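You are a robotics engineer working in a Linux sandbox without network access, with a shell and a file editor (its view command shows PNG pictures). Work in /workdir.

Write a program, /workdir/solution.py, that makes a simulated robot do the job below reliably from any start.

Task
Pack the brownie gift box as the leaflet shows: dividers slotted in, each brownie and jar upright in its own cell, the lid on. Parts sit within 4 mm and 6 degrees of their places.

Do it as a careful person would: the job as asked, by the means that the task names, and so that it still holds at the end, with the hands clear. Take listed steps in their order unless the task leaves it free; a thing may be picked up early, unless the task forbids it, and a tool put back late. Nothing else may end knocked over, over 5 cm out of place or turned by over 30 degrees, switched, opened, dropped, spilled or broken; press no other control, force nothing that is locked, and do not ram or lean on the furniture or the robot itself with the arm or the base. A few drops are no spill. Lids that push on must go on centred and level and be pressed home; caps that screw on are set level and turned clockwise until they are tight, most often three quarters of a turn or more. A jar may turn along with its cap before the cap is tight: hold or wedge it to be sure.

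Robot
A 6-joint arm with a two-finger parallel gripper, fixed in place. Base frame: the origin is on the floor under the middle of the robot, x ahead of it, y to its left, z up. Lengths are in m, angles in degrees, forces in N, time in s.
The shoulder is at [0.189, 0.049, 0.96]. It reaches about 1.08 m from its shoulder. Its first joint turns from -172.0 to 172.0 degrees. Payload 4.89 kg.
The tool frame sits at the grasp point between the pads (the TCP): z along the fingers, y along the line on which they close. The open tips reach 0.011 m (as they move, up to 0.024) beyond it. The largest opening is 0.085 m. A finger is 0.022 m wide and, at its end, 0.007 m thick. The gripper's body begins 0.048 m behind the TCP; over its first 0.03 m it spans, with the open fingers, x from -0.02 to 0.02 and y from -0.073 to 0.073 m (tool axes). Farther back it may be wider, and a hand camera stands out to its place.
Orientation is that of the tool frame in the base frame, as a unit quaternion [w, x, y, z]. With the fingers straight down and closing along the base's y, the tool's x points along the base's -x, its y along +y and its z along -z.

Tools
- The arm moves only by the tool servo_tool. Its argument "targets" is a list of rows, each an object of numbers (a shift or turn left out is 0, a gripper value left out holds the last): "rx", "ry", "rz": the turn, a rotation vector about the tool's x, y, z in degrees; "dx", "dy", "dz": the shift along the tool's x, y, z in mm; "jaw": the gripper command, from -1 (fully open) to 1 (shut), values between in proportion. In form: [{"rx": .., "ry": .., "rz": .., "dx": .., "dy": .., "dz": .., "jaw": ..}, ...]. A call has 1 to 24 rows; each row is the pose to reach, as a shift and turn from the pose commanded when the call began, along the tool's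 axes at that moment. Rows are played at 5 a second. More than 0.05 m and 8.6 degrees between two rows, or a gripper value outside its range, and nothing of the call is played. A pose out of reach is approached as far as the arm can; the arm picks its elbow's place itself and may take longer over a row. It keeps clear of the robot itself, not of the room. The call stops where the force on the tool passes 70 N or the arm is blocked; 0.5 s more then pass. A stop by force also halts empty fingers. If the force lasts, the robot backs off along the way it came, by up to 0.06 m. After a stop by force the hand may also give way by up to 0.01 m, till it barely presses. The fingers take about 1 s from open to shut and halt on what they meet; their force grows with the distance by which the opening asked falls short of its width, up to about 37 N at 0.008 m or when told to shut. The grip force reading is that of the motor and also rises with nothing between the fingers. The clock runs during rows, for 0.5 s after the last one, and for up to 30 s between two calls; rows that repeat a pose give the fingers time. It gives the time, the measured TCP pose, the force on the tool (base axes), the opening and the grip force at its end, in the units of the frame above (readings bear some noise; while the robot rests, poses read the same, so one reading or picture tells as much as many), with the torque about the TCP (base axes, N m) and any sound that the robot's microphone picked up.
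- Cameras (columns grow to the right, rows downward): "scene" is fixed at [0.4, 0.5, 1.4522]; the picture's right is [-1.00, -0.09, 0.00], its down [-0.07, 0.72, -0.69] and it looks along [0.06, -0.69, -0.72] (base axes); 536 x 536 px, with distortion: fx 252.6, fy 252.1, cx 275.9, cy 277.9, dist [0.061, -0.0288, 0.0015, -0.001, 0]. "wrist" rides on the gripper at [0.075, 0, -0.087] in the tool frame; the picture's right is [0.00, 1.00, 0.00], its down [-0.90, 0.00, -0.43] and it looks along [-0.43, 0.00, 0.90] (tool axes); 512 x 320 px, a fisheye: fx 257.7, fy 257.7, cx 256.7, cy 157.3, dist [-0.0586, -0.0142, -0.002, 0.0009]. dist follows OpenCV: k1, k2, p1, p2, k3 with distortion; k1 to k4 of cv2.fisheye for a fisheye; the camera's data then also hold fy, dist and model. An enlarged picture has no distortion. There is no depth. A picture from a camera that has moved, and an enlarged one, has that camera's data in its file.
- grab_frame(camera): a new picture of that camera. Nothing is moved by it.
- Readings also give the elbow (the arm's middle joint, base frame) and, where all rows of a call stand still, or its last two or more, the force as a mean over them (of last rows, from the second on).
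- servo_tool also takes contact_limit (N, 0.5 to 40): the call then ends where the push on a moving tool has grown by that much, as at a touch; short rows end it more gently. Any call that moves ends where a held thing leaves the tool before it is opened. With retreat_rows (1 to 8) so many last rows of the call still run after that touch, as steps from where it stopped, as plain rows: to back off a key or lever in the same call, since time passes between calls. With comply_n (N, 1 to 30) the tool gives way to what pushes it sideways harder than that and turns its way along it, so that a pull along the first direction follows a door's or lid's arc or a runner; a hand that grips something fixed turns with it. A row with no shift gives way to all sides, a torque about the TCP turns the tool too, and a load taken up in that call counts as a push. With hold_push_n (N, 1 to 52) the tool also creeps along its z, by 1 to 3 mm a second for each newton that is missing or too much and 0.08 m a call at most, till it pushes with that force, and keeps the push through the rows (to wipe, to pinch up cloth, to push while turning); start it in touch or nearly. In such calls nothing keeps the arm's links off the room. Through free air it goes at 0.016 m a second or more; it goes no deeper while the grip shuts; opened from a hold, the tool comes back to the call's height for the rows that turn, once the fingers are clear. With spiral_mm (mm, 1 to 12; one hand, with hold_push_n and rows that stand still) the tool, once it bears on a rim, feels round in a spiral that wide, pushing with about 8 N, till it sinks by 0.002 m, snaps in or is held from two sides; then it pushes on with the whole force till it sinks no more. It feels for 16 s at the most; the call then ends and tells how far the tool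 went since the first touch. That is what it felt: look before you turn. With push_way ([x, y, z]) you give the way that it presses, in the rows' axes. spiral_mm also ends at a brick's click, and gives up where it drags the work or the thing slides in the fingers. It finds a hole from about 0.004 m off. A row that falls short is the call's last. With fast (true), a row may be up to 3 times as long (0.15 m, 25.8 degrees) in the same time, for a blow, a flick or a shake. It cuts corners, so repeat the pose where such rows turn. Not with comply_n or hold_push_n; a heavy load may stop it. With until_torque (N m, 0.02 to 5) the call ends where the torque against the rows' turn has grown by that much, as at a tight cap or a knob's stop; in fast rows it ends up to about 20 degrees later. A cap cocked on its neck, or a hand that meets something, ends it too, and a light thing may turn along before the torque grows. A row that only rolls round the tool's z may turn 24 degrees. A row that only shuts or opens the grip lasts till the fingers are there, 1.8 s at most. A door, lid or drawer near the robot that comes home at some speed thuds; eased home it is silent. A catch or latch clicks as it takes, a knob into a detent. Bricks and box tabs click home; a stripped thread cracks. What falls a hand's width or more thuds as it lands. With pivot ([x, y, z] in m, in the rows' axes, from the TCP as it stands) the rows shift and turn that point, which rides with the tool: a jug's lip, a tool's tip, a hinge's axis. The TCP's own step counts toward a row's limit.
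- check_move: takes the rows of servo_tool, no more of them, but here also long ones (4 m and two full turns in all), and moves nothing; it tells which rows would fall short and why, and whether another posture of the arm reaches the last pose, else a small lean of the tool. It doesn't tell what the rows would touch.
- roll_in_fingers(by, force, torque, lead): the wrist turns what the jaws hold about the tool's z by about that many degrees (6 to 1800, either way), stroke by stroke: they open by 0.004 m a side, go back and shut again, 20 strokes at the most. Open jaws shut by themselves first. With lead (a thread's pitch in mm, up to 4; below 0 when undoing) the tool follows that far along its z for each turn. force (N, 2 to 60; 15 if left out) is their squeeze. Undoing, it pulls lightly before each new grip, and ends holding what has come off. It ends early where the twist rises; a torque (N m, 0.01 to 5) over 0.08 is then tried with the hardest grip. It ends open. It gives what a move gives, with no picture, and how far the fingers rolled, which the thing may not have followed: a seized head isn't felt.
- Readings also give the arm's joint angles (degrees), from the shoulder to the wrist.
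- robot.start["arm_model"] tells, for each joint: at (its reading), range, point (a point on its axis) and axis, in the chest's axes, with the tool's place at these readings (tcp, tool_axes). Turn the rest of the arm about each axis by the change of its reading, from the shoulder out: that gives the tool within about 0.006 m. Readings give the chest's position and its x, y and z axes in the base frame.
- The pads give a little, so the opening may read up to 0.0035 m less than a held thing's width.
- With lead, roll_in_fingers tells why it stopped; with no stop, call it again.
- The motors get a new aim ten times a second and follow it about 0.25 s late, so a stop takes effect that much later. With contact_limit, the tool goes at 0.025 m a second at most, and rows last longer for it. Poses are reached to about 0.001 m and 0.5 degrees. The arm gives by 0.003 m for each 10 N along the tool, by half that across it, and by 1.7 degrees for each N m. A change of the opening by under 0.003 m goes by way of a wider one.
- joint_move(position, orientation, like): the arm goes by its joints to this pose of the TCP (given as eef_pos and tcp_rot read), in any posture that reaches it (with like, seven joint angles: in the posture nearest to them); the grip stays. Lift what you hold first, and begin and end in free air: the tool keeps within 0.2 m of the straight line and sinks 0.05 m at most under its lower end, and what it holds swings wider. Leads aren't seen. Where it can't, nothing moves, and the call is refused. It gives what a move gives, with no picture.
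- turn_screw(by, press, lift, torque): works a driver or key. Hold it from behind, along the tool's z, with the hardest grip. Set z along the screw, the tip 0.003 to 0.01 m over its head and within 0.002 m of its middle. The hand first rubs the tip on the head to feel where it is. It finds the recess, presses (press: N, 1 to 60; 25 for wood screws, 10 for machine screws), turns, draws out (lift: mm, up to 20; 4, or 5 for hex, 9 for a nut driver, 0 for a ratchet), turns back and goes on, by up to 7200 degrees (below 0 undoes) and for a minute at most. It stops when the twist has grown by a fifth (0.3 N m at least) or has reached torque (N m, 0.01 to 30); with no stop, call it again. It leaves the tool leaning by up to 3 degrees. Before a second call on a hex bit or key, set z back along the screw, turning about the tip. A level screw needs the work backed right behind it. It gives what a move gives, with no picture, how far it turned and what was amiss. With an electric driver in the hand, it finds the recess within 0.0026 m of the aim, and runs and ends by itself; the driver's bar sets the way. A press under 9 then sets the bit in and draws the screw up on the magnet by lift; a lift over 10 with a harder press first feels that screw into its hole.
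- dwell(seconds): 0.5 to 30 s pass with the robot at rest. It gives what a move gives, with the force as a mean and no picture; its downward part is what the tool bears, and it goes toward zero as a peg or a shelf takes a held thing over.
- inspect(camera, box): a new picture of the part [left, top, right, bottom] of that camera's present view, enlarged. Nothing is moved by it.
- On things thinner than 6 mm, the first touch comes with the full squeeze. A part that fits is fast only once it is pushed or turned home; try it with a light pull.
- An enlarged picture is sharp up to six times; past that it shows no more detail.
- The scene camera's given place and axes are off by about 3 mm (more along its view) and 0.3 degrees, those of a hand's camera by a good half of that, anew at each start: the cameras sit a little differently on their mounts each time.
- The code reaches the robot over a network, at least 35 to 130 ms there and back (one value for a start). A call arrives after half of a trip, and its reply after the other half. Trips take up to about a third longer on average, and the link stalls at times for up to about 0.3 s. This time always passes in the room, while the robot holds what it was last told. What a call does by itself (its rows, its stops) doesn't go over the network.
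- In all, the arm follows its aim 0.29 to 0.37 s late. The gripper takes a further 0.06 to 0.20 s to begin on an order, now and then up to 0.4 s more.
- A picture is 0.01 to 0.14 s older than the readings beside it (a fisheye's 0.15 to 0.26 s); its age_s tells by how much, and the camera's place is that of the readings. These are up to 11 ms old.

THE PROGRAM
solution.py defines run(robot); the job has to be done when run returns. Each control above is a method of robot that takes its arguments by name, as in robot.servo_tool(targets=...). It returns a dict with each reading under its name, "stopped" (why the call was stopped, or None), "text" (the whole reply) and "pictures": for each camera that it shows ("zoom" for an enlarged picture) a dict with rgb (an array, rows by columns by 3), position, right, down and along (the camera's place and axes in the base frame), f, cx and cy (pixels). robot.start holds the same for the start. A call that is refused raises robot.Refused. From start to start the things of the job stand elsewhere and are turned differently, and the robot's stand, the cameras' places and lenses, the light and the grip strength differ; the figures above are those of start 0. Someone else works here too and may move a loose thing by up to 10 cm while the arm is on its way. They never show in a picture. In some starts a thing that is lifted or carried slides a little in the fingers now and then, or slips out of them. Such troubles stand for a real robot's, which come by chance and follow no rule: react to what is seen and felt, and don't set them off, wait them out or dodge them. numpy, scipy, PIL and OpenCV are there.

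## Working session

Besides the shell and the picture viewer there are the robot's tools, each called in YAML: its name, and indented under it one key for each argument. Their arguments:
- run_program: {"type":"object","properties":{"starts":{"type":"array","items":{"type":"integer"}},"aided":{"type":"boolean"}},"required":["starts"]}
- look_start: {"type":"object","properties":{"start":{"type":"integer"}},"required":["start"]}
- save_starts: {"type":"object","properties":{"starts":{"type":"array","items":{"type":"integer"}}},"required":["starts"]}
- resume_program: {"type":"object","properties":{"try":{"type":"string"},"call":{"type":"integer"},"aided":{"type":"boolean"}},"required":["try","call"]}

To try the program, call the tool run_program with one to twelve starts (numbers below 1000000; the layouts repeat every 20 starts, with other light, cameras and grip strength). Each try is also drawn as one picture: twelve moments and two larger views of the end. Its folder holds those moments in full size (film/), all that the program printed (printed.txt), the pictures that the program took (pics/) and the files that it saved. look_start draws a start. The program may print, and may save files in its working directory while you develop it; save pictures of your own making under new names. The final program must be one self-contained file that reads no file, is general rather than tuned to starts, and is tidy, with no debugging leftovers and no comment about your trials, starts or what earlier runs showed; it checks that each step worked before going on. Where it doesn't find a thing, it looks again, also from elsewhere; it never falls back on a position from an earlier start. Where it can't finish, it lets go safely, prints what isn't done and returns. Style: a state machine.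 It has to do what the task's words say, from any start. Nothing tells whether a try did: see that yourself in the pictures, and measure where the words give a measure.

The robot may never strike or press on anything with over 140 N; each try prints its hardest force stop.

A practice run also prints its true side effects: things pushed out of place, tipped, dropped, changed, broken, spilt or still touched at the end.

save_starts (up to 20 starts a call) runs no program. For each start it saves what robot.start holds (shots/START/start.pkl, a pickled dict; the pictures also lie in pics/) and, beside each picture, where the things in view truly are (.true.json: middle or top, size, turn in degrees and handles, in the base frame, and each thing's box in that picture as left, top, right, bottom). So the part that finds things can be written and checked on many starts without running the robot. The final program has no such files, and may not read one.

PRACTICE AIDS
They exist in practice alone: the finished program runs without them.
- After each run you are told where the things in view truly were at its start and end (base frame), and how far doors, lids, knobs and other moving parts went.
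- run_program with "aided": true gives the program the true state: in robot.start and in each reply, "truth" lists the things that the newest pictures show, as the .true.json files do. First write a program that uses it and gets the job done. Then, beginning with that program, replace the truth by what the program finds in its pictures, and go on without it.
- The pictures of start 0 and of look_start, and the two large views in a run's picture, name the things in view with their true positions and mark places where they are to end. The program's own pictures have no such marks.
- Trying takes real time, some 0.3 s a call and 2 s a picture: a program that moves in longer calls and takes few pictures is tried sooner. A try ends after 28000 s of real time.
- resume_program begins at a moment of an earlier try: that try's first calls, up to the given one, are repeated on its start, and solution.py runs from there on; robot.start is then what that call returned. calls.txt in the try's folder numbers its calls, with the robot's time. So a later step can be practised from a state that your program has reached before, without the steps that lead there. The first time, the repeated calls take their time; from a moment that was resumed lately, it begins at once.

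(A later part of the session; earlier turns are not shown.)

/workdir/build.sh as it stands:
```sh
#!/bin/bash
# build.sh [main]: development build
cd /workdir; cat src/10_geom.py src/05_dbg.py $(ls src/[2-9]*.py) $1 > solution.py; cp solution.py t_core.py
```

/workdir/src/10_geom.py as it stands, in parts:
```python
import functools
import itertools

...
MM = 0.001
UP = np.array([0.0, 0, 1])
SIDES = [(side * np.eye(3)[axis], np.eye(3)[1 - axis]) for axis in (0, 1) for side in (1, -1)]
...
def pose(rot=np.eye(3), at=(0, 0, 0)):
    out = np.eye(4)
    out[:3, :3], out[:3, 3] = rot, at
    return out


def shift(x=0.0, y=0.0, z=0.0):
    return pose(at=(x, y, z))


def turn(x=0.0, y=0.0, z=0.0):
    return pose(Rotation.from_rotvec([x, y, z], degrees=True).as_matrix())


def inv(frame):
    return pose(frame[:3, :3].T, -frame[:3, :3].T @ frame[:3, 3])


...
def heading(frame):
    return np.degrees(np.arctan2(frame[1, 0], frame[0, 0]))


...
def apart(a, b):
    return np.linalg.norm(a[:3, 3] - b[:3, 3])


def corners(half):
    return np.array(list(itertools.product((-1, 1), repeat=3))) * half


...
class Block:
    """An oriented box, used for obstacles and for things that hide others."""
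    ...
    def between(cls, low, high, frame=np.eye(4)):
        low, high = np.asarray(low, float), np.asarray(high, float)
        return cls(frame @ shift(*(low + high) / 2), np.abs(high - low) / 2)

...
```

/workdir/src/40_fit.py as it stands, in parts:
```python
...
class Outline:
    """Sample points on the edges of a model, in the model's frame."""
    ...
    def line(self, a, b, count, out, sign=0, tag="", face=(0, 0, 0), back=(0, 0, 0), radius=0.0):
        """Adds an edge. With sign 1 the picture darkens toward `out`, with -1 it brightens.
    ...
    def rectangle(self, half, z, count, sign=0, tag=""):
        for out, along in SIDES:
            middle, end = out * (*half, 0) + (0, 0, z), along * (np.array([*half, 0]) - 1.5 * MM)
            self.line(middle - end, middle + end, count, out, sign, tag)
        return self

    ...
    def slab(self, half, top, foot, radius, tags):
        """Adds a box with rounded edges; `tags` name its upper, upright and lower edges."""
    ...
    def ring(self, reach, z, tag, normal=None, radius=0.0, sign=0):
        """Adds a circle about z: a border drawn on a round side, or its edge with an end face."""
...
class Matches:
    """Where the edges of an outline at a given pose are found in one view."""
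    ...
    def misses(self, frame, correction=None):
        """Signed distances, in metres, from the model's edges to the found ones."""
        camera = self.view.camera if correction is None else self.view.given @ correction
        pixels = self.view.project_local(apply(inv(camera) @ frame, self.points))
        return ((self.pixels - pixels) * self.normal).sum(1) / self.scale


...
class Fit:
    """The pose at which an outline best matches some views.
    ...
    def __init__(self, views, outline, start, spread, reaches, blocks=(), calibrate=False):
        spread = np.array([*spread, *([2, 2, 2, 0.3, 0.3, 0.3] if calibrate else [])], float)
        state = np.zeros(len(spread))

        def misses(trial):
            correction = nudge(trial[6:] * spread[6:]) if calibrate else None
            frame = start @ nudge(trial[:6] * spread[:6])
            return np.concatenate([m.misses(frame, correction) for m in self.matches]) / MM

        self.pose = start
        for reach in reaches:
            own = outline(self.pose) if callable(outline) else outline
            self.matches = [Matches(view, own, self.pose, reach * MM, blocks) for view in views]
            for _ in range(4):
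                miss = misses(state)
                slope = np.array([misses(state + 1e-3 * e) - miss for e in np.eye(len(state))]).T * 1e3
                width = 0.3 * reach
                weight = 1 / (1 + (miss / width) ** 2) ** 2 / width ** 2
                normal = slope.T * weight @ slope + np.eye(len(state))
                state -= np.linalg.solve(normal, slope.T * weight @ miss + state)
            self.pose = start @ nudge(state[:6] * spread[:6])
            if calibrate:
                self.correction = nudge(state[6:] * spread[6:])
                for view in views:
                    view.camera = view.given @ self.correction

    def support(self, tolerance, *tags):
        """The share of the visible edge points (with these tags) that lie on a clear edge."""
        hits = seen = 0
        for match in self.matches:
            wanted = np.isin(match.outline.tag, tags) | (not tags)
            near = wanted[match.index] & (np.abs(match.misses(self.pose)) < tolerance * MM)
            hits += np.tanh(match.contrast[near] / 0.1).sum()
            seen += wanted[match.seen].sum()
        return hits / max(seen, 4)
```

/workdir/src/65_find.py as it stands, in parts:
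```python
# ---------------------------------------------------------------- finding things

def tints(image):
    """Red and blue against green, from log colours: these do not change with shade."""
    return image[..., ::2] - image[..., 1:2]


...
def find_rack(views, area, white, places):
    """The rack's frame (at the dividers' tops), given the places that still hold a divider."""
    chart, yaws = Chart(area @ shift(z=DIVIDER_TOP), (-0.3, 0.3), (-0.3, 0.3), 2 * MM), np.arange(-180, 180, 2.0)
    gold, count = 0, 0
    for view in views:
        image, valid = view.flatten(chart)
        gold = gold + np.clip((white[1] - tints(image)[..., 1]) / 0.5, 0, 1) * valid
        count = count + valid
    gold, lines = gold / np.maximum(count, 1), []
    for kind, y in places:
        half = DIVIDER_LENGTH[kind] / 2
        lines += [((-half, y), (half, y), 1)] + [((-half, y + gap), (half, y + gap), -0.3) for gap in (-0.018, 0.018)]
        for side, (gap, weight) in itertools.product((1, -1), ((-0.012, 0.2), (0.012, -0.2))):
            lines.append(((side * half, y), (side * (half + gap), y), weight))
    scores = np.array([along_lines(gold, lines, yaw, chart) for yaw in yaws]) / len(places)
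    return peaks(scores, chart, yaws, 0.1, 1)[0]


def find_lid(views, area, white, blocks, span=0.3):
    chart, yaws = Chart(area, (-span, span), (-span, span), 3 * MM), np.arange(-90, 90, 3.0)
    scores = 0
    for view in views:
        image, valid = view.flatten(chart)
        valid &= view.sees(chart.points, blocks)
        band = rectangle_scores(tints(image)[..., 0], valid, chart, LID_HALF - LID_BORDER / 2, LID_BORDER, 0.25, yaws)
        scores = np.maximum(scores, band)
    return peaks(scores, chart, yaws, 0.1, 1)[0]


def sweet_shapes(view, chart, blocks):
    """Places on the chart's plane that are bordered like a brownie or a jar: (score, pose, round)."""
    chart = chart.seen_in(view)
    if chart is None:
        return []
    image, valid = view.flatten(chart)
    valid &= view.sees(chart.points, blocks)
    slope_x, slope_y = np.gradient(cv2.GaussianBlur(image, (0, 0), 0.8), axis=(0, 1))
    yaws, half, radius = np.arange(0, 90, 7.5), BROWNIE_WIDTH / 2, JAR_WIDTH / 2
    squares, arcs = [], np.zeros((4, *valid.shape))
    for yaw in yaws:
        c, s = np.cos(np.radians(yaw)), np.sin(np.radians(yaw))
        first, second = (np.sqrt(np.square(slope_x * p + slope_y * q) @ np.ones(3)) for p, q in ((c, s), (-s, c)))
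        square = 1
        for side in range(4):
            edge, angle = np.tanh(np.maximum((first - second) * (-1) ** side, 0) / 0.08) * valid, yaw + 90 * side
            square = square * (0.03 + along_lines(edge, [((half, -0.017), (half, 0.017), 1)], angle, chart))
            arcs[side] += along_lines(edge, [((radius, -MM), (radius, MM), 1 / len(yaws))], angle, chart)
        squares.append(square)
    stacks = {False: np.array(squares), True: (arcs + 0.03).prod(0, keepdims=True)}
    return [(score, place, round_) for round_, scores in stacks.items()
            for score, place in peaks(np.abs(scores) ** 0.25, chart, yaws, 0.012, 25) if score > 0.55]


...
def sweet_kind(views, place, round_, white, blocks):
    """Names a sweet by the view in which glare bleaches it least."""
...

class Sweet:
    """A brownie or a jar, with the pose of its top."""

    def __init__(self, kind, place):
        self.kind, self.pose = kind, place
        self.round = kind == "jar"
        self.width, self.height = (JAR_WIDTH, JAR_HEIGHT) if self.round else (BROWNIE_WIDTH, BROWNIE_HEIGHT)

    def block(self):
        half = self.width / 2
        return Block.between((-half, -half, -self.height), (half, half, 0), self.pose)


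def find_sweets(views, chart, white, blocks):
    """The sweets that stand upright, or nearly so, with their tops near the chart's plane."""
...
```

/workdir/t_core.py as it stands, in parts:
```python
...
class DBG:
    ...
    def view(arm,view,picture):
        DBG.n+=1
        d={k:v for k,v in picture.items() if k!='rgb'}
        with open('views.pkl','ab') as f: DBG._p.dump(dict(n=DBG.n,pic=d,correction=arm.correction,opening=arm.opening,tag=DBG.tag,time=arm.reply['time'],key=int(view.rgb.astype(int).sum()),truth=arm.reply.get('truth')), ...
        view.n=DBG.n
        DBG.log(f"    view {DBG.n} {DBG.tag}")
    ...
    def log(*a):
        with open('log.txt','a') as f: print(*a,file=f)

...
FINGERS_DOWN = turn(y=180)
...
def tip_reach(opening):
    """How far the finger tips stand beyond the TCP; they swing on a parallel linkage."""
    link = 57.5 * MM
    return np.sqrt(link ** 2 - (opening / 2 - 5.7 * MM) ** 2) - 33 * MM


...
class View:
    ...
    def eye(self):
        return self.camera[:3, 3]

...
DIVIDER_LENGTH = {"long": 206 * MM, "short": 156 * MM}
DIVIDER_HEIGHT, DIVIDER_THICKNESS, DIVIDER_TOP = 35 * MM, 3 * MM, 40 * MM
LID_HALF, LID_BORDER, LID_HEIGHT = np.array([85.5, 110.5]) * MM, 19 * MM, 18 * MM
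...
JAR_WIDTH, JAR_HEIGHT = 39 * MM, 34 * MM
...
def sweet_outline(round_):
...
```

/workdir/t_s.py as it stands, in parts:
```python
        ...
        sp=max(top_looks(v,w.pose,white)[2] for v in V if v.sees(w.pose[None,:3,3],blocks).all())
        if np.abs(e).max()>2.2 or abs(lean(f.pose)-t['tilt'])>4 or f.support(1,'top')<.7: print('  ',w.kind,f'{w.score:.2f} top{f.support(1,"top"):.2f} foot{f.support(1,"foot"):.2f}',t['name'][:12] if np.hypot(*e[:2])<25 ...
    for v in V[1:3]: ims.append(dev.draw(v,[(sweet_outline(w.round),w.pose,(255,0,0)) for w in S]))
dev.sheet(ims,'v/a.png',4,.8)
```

View /workdir/v/a.png

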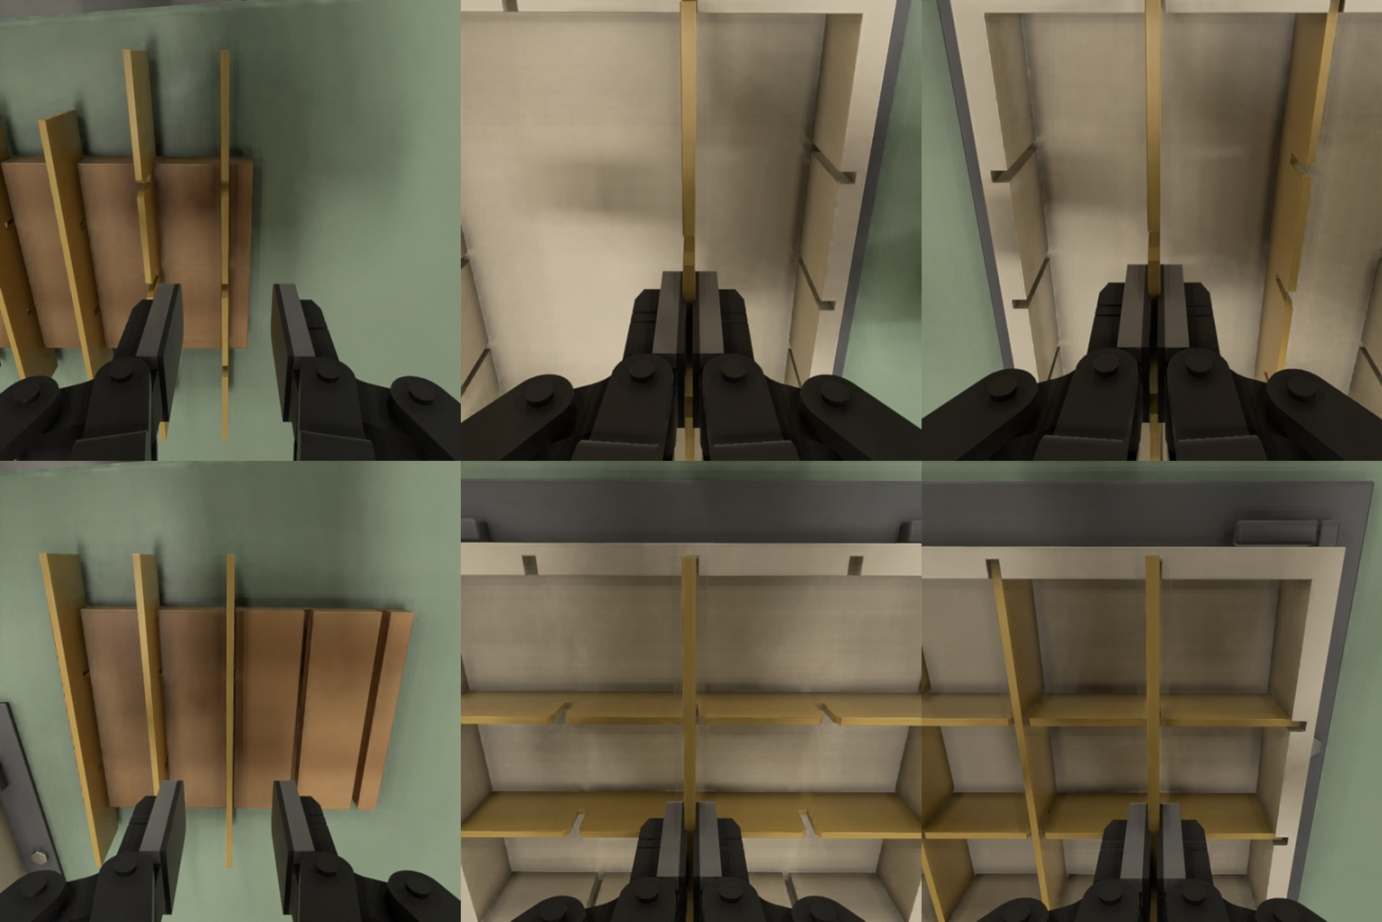

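```bash
cd /workdir && cp -r src src_old1 && python - <<'E'
s=open('src/40_fit.py').read()
a=s.index('    def support(')
s=s[:a]+'''    def support(self, *tags):
        """The share of the visible edge points (with these tags) that lie on a clear edge."""
        hits = seen = 0
        for match in self.matches:
            wanted = np.isin(match.outline.tag, tags) | (not tags)
            near = np.abs(match.misses(self.pose)) < np.maximum(0.4 * MM, 0.9 / match.scale)
            hits += np.tanh(match.contrast[near & wanted[match.index]] / 0.1).sum()
            seen += wanted[match.seen].sum()
        return hits / max(seen, 4)


def best_fit(views, outline, starts, spread, reaches, blocks=()):
    return max((Fit(views, outline, start, spread, reaches, blocks) for start in starts), key=Fit.support)

'''
s=s.replace("            own = outline(self.pose) if callable(outline) else outline\n","").replace("Matches(view, own, self.pose","Matches(view, outline, self.pose")
open('src/40_fit.py','w').write(s)
s=open('src/10_geom.py').read()
s=s.replace("import functools\n","import collections\nimport functools\n")
open('src/10_geom.py','w').write(s)
E
cat > src/60_parts.py <<'E'

# ---------------------------------------------------------------- the box and the fixtures
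# The box frame lies in the middle of the rim: x across the box, away from the robot, y along it.

TABLE_HEIGHT = 0.74
RIM_HEIGHT, BOX_DEPTH = 46 * MM, 38 * MM
BOX_HALF, BOX_INNER = np.array([82.5, 107.5]) * MM, np.array([73.5, 98.5]) * MM
PITCH, SLOT_WIDTH, SLOT_DEPTH = 50 * MM, 4 * MM, 5.5 * MM
LEAFLET_WIDTH, LEAFLET_HEIGHT, LEAFLET_LEAN = 0.42, 0.30, 30
RACK_HALF, RACK_HEIGHT, RACK_TOP = np.array([55, 84]) * MM, 18 * MM, 40 * MM
RACK_PLACES = [("long", 72 * MM), ("long", 36 * MM), ("short", 0), ("short", -36 * MM), ("short", -72 * MM)]


@functools.cache
def box_outline(slots):
    outline = Outline()
    for axis, side in itertools.product((0, 1), (1, -1)):
        out, along = np.eye(3)[axis] * side, np.eye(3)[1 - axis]
        outer, inner, length = BOX_HALF[axis], BOX_INNER[axis], BOX_HALF[1 - axis] - 6 * MM
        outline.line(out * outer - along * length, out * outer + along * length, 24, out, 1, "rim")
        cells = 4 - axis
        for middle in (np.arange(cells) - (cells - 1) / 2) * PITCH:
            outline.line(out * inner + along * (middle - 18 * MM), out * inner + along * (middle + 18 * MM),
                         5, -out, 1, "rim", face=-out)
        for middle in (np.arange(cells - 1) - (cells - 2) / 2) * PITCH * slots:
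            for wall in (1, -1) * slots:
                at = along * (middle + wall * SLOT_WIDTH / 2)
                outline.line(at + out * (inner + MM), at + out * (inner + SLOT_DEPTH - MM), 3,
                             -along * wall, 1, "slot")
    return outline


def box_walls(box):
    inner, outer = np.array([*BOX_INNER, 0]), np.array([*BOX_HALF, 0])
    return [Block.between(out * inner - along * outer - UP * BOX_DEPTH, (out + along) * outer, box)
            for out, along in SIDES]


def leaflet_outline():
    outline, half = Outline(), LEAFLET_WIDTH / 2
    slope = turn(y=LEAFLET_LEAN)[:3, 2]
    outline.line((0, -half, 0), (0, half, 0), 30, (-1, 0, 0))
    for side in (1, -1):
        foot = np.array([0, side * half, 0])
        outline.line(foot, foot + slope * LEAFLET_HEIGHT / 2, 20, (0, side, 0))
    return outline


# ---------------------------------------------------------------- the loose parts

PAD_HALF_WIDTH = 11 * MM


class Hold(collections.namedtuple("Hold", "cost yaw tilt twist roll opening width bite offset")):
    """A way to pinch a part. The fingers close along the part's y axis turned by `yaw`, lean by
    `tilt` about that line, and reach `bite` below the top, `offset` from its middle.
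    `twist` and `roll` are slight misalignments that the closing fingers take out."""

    def tool(self, shut=False):
        """The tool in the part's frame, before or after the fingers have shut."""
        along = PAD_HALF_WIDTH * np.sin(np.radians(self.tilt))
        askew = np.eye(4) if shut else turn(z=self.twist) @ turn(x=self.roll)
        return (turn(z=self.yaw) @ askew @ shift(along - self.offset, 0, abs(along) - self.bite)
                @ FINGERS_DOWN @ turn(y=-self.tilt) @ shift(z=-tip_reach(self.width)))


class Part:
    """A loose thing of the job. Its frame lies in the middle of its top face."""

    turns = (0, 180)

    def __init__(self, kind, place):
        self.kind, self.pose = kind, place

    def bounds(self, margin=0.0):
        """The corners of its bounding box, in its own frame."""
        return corners(np.array([*self.half, self.height / 2]) + margin) - UP * self.height / 2

    def blocks(self):
        return [Block.between((*-self.half, -self.height), (*self.half, 0), self.pose)]

    def squeeze(self, hold):
        """The opening to ask for."""
        return 0.0


class Divider(Part):
    height = 35 * MM

    def __init__(self, kind, place):
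        super().__init__(kind, place)
        self.half = np.array([103 if kind == "long" else 78, 1.5]) * MM
        self.outline = Outline()
        length, skin = self.half
        for side in (1, -1):
            for start in np.arange(-2, 2) * PITCH:
                a, b = np.clip([start + 6 * MM, start + PITCH - 6 * MM], 2 * MM - length, length - 2 * MM)
                self.outline.line((a, side * skin, 0), (b, side * skin, 0), 8, (0, side, 0), tag="top")
            self.outline.line((side * length, -skin / 2, 0), (side * length, skin / 2, 0), 4, (side, 0, 0), tag="end")

    def holds(self):
        offset = PITCH / 2 if self.kind == "long" else 0
        return [Hold(0, yaw, 0, 0, 0, 16 * MM, 3 * MM, 18 * MM, offset) for yaw in self.turns]

    def fit_standing(self, views, blocks):
        starts = [self.pose @ shift(x * MM, y * MM) for x in (0, 6, -6) for y in (0, 3, -3, 6, -6)]
        return best_fit(views, self.outline, starts, (4, 4, 0.3, 0.01, 0.01, 2), (4, 2.5, 1.2, 0.8), blocks)

    def fit_held(self, view):
        starts = [self.pose @ shift(x * MM) for x in (0, 4, -4)]
        return best_fit([view], self.outline, starts, (3, 2, 0.01, 0.01, 0.01, 1), (2.5, 1.2, 0.6, 0.4))


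class Sweet(Part):
    """A brownie or a jar."""

    turns = (0, 90, 180, 270)

    def __init__(self, kind, place):
        super().__init__(kind, place)
        self.round = kind == "jar"
        self.width, self.height = (39 * MM, 34 * MM) if self.round else (41 * MM, 30 * MM)
        self.half, self.outline = np.full(2, self.width / 2), self.shape(self.round)

    @staticmethod
    @functools.cache
    def shape(round_):
        if round_:
            outline = Outline().ring(19 * MM, 0, "top", UP, 0.8 * MM).ring(19 * MM, -8.7 * MM, "seam", -UP)
            outline.ring(19.65 * MM, -15.8 * MM, "side", sign=1).ring(19.65 * MM, -27 * MM, "side", sign=-1)
            return outline.ring(19.65 * MM, -34 * MM, "side", -UP, 4 * MM)
        half = (20.1 * MM, 20.1 * MM)
        outline = Outline().slab(half, -1.1 * MM, -5.2 * MM, 1.5 * MM, ("top", "", "seam"))
        return outline.slab(half, -5.2 * MM, -30 * MM, 1.5 * MM, ("", "side", "side"))

    def holds(self):
        yaws, twists = (range(0, 360, 15), (0,)) if self.round else (self.turns, (0, 12, -12, 24, -24))
        return [Hold(abs(tilt) / 10 + abs(twist) / 5 + abs(roll) / 3 + 1.5 * (margin < 14), yaw, tilt, twist, roll,
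                     self.width + round(margin + 0.6 * abs(twist) + 0.3 * abs(roll)) * MM, self.width, 12 * MM, 0)
                for yaw, tilt, twist, roll, margin in itertools.product(
                    yaws, range(-50, 51, 10), twists, (0, 8, -8, 16, -16), (14, 9))]

    def squeeze(self, hold):
        return hold.width - 4 * MM

    def fit_standing(self, views, blocks):
        middle = shift(z=-self.height / 2)
        upright = shift(*self.pose[:3, 3]) @ turn(z=heading(self.pose))
        starts = [self.pose] + [upright @ shift(z=z * MM) for z in (0, 4, -4)]
        starts += [upright @ middle @ turn(*8 * out) @ inv(middle) for out, _ in SIDES]
        return best_fit(views, self.outline, starts, (6, 6, 6, 8, 8, 5), (6, 4, 2.5, 1.2), blocks)

    def fit_held(self, view):
        starts = [shift(z=-sag * MM) @ self.pose @ turn(*view.tool[:3, 1] @ self.pose[:3, :3] * swing)
                  for sag in (0, 4, 8) for swing in (0, 10, -10, 20, -20)]
        return best_fit([view], self.outline, starts, (6, 6, 6, 8, 8, 5), (6, 4, 2.5, 1.2, 0.8))


class Lid(Part):
    half, height, border = np.array([85.5, 110.5]) * MM, 18 * MM, 19 * MM
    bow = np.array([28, 8.5, 22]) * MM
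    outline = (Outline().slab(half, 0, -height, 0, ("top", "", "side"))
               .rectangle(half - border, 0, 16, 1, "top"))

    def blocks(self):
        return super().blocks() + [Block.between(self.bow * (-1, -1, 0), self.bow, self.pose)]

    def holds(self):
        return [Hold(abs(tilt) / 10 + 3 * (yaw % 180 > 0), yaw, tilt, 0, 0, width + 16 * MM, width, -4 * MM, 0)
                for yaw, width in zip((0, 90, 180, 270), 2 * self.bow[[1, 0, 1, 0]]) for tilt in range(-50, 51, 5)]

    def fit_standing(self, views, blocks):
        return Fit(views, self.outline, self.pose, (8, 8, 3, 2, 2, 4), (9, 5, 2.5, 1.2), blocks)

    def fit_held(self, view):
        starts = [shift(z=-sag * MM) @ self.pose @ turn(*view.tool[:3, 1] @ self.pose[:3, :3] * swing)
                  for sag in (0, 6) for swing in (0, 6, -6, 12, -12)]
        return best_fit([view], self.outline, starts, (6, 6, 6, 6, 6, 3), (6, 4, 2.5, 1.2, 0.8))


def packing_order():
    """The leaflet's steps: each part with its place in the box frame."""
    level = shift(z=Divider.height - BOX_DEPTH)
    steps = [Divider("long", level @ shift(x * PITCH) @ turn(z=90)) for x in (-0.5, 0.5)]
    steps += [Divider("short", level @ shift(y=y * PITCH)) for y in (0, -1, 1)]
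    cells = dict(jar=[(0, 0.5)], toffee=[(1, 0.5), (0, 1.5)], pistachio=[(1, -0.5)],
                 raspberry=[(1, 1.5)], blondie=[(1, -1.5)])
    for kind, places in cells.items():
        for place, side in itertools.product(places, (1, -1)):
            sweet = Sweet(kind, shift(*side * PITCH * np.array(place), -BOX_DEPTH))
            sweet.pose = sweet.pose @ shift(z=sweet.height)
            steps.append(sweet)
    return steps + [Lid("lid", shift(z=2 * MM))]

E
python - <<'E'
s=open('/workdir/src/65_find.py').read()
s=s.replace('''# ---------------------------------------------------------------- finding things
''','''# ---------------------------------------------------------------- finding things

WHITE_OVER_TABLE = np.array([0.10, 0.08])
HUES = {"raspberry": 15, "toffee": -45, "jar": -76, "pistachio": -100}

''')
s=s.replace("shift(z=DIVIDER_TOP)","shift(z=RACK_TOP)").replace("half = DIVIDER_LENGTH[kind] / 2","half = Divider(kind, None).half[0]")
s=s.replace("LID_HALF - LID_BORDER / 2, LID_BORDER,","Lid.half - Lid.border / 2, Lid.border,")
s=s.replace("BROWNIE_WIDTH / 2, JAR_WIDTH / 2","20.1 * MM, 19 * MM")
a=s.index('class Sweet:')
s=s[:a]+'''def find_sweets(views, chart, white, blocks, known=()):
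    """The sweets other than the known ones that stand about upright, with their tops near the chart."""
    shapes, found = [shape for view in views for shape in sweet_shapes(view, chart, blocks)], []
    for score, place, round_ in sorted(shapes, key=lambda shape: -shape[0]):
        if any(apart(place, sweet.pose) < 32 * MM for sweet in (*known, *found)):
            continue
        kind = sweet_kind(views, place, round_, white, blocks)
        if kind is None:
            continue
        fit = Sweet(kind, place).fit_standing(views, blocks)
        kind = sweet_kind(views, fit.pose, round_, white, blocks)
        DBG.log('      shape', round(score, 2), kind, np.round(fit.pose[:3, 3], 3), round(fit.support("top", "seam"), 2), round(fit.support("side"), 2))  # DBG
        if kind and fit.support("top", "seam") > 0.5:
            found.append(Sweet(kind, fit.pose))
            found[-1].fit, found[-1].score = fit, score  # DBG
    return found

'''
open('/workdir/src/65_find.py','w').write(s)
s=open('/workdir/t_s.py').read()
s=s.replace('''f.support(1,'top')<.7''','''f.support()<.7''').replace('f.support(1,"top")','f.support("top","seam")').replace('f.support(1,"foot")','f.support("side")').replace('sweet_outline(w.round)','w.outline')
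open('/workdir/t_s.py','w').write(s)
E
rm src/75_grasp.py; ./build.sh; python t_s.py
```

```text
runs/008_start8 12 9.6
   toffee 1.01 top0.86 foot0.97 toffee brown [-1  0  0] tilt 5/0 sp 0.090
   blondie 0.99 top0.83 foot0.77 - [ 8 68  1] tilt 3/0 sp 0.092
   pistachio 0.88 top0.76 foot0.79 pistachio br [-2  1  0] tilt 7/0 sp 0.047
runs/008_start1 12 9.6
   toffee 1.00 top0.94 foot1.00 toffee brown [0 1 3] tilt 1/0 sp 0.086
   jar 0.95 top0.72 foot0.57 toffee sauce [1 0 0] tilt 4/0 sp 0.021
   blondie 0.67 top0.71 foot0.64 - [-41 -66   2] tilt 5/0 sp 0.101
runs/008_start0 12 8.4
   jar 1.02 top0.77 foot0.60 toffee sauce [ 0 -1 -1] tilt 1/0 sp 0.024
   blondie 1.01 top0.98 foot0.95 - [-93 -53  -4] tilt 2/0 sp 0.059
   pistachio 0.83 top0.74 foot0.61 pistachio br [ 0 -1  1] tilt 7/7 sp 0.034
runs/008_start13 12 10.6
   blondie 0.98 top0.97 foot0.89 - [101 -17  -1] tilt 10/0 sp 0.095
   pistachio 0.80 top0.79 foot0.42 pistachio br [-3 -2  0] tilt 11/0 sp 0.044
```

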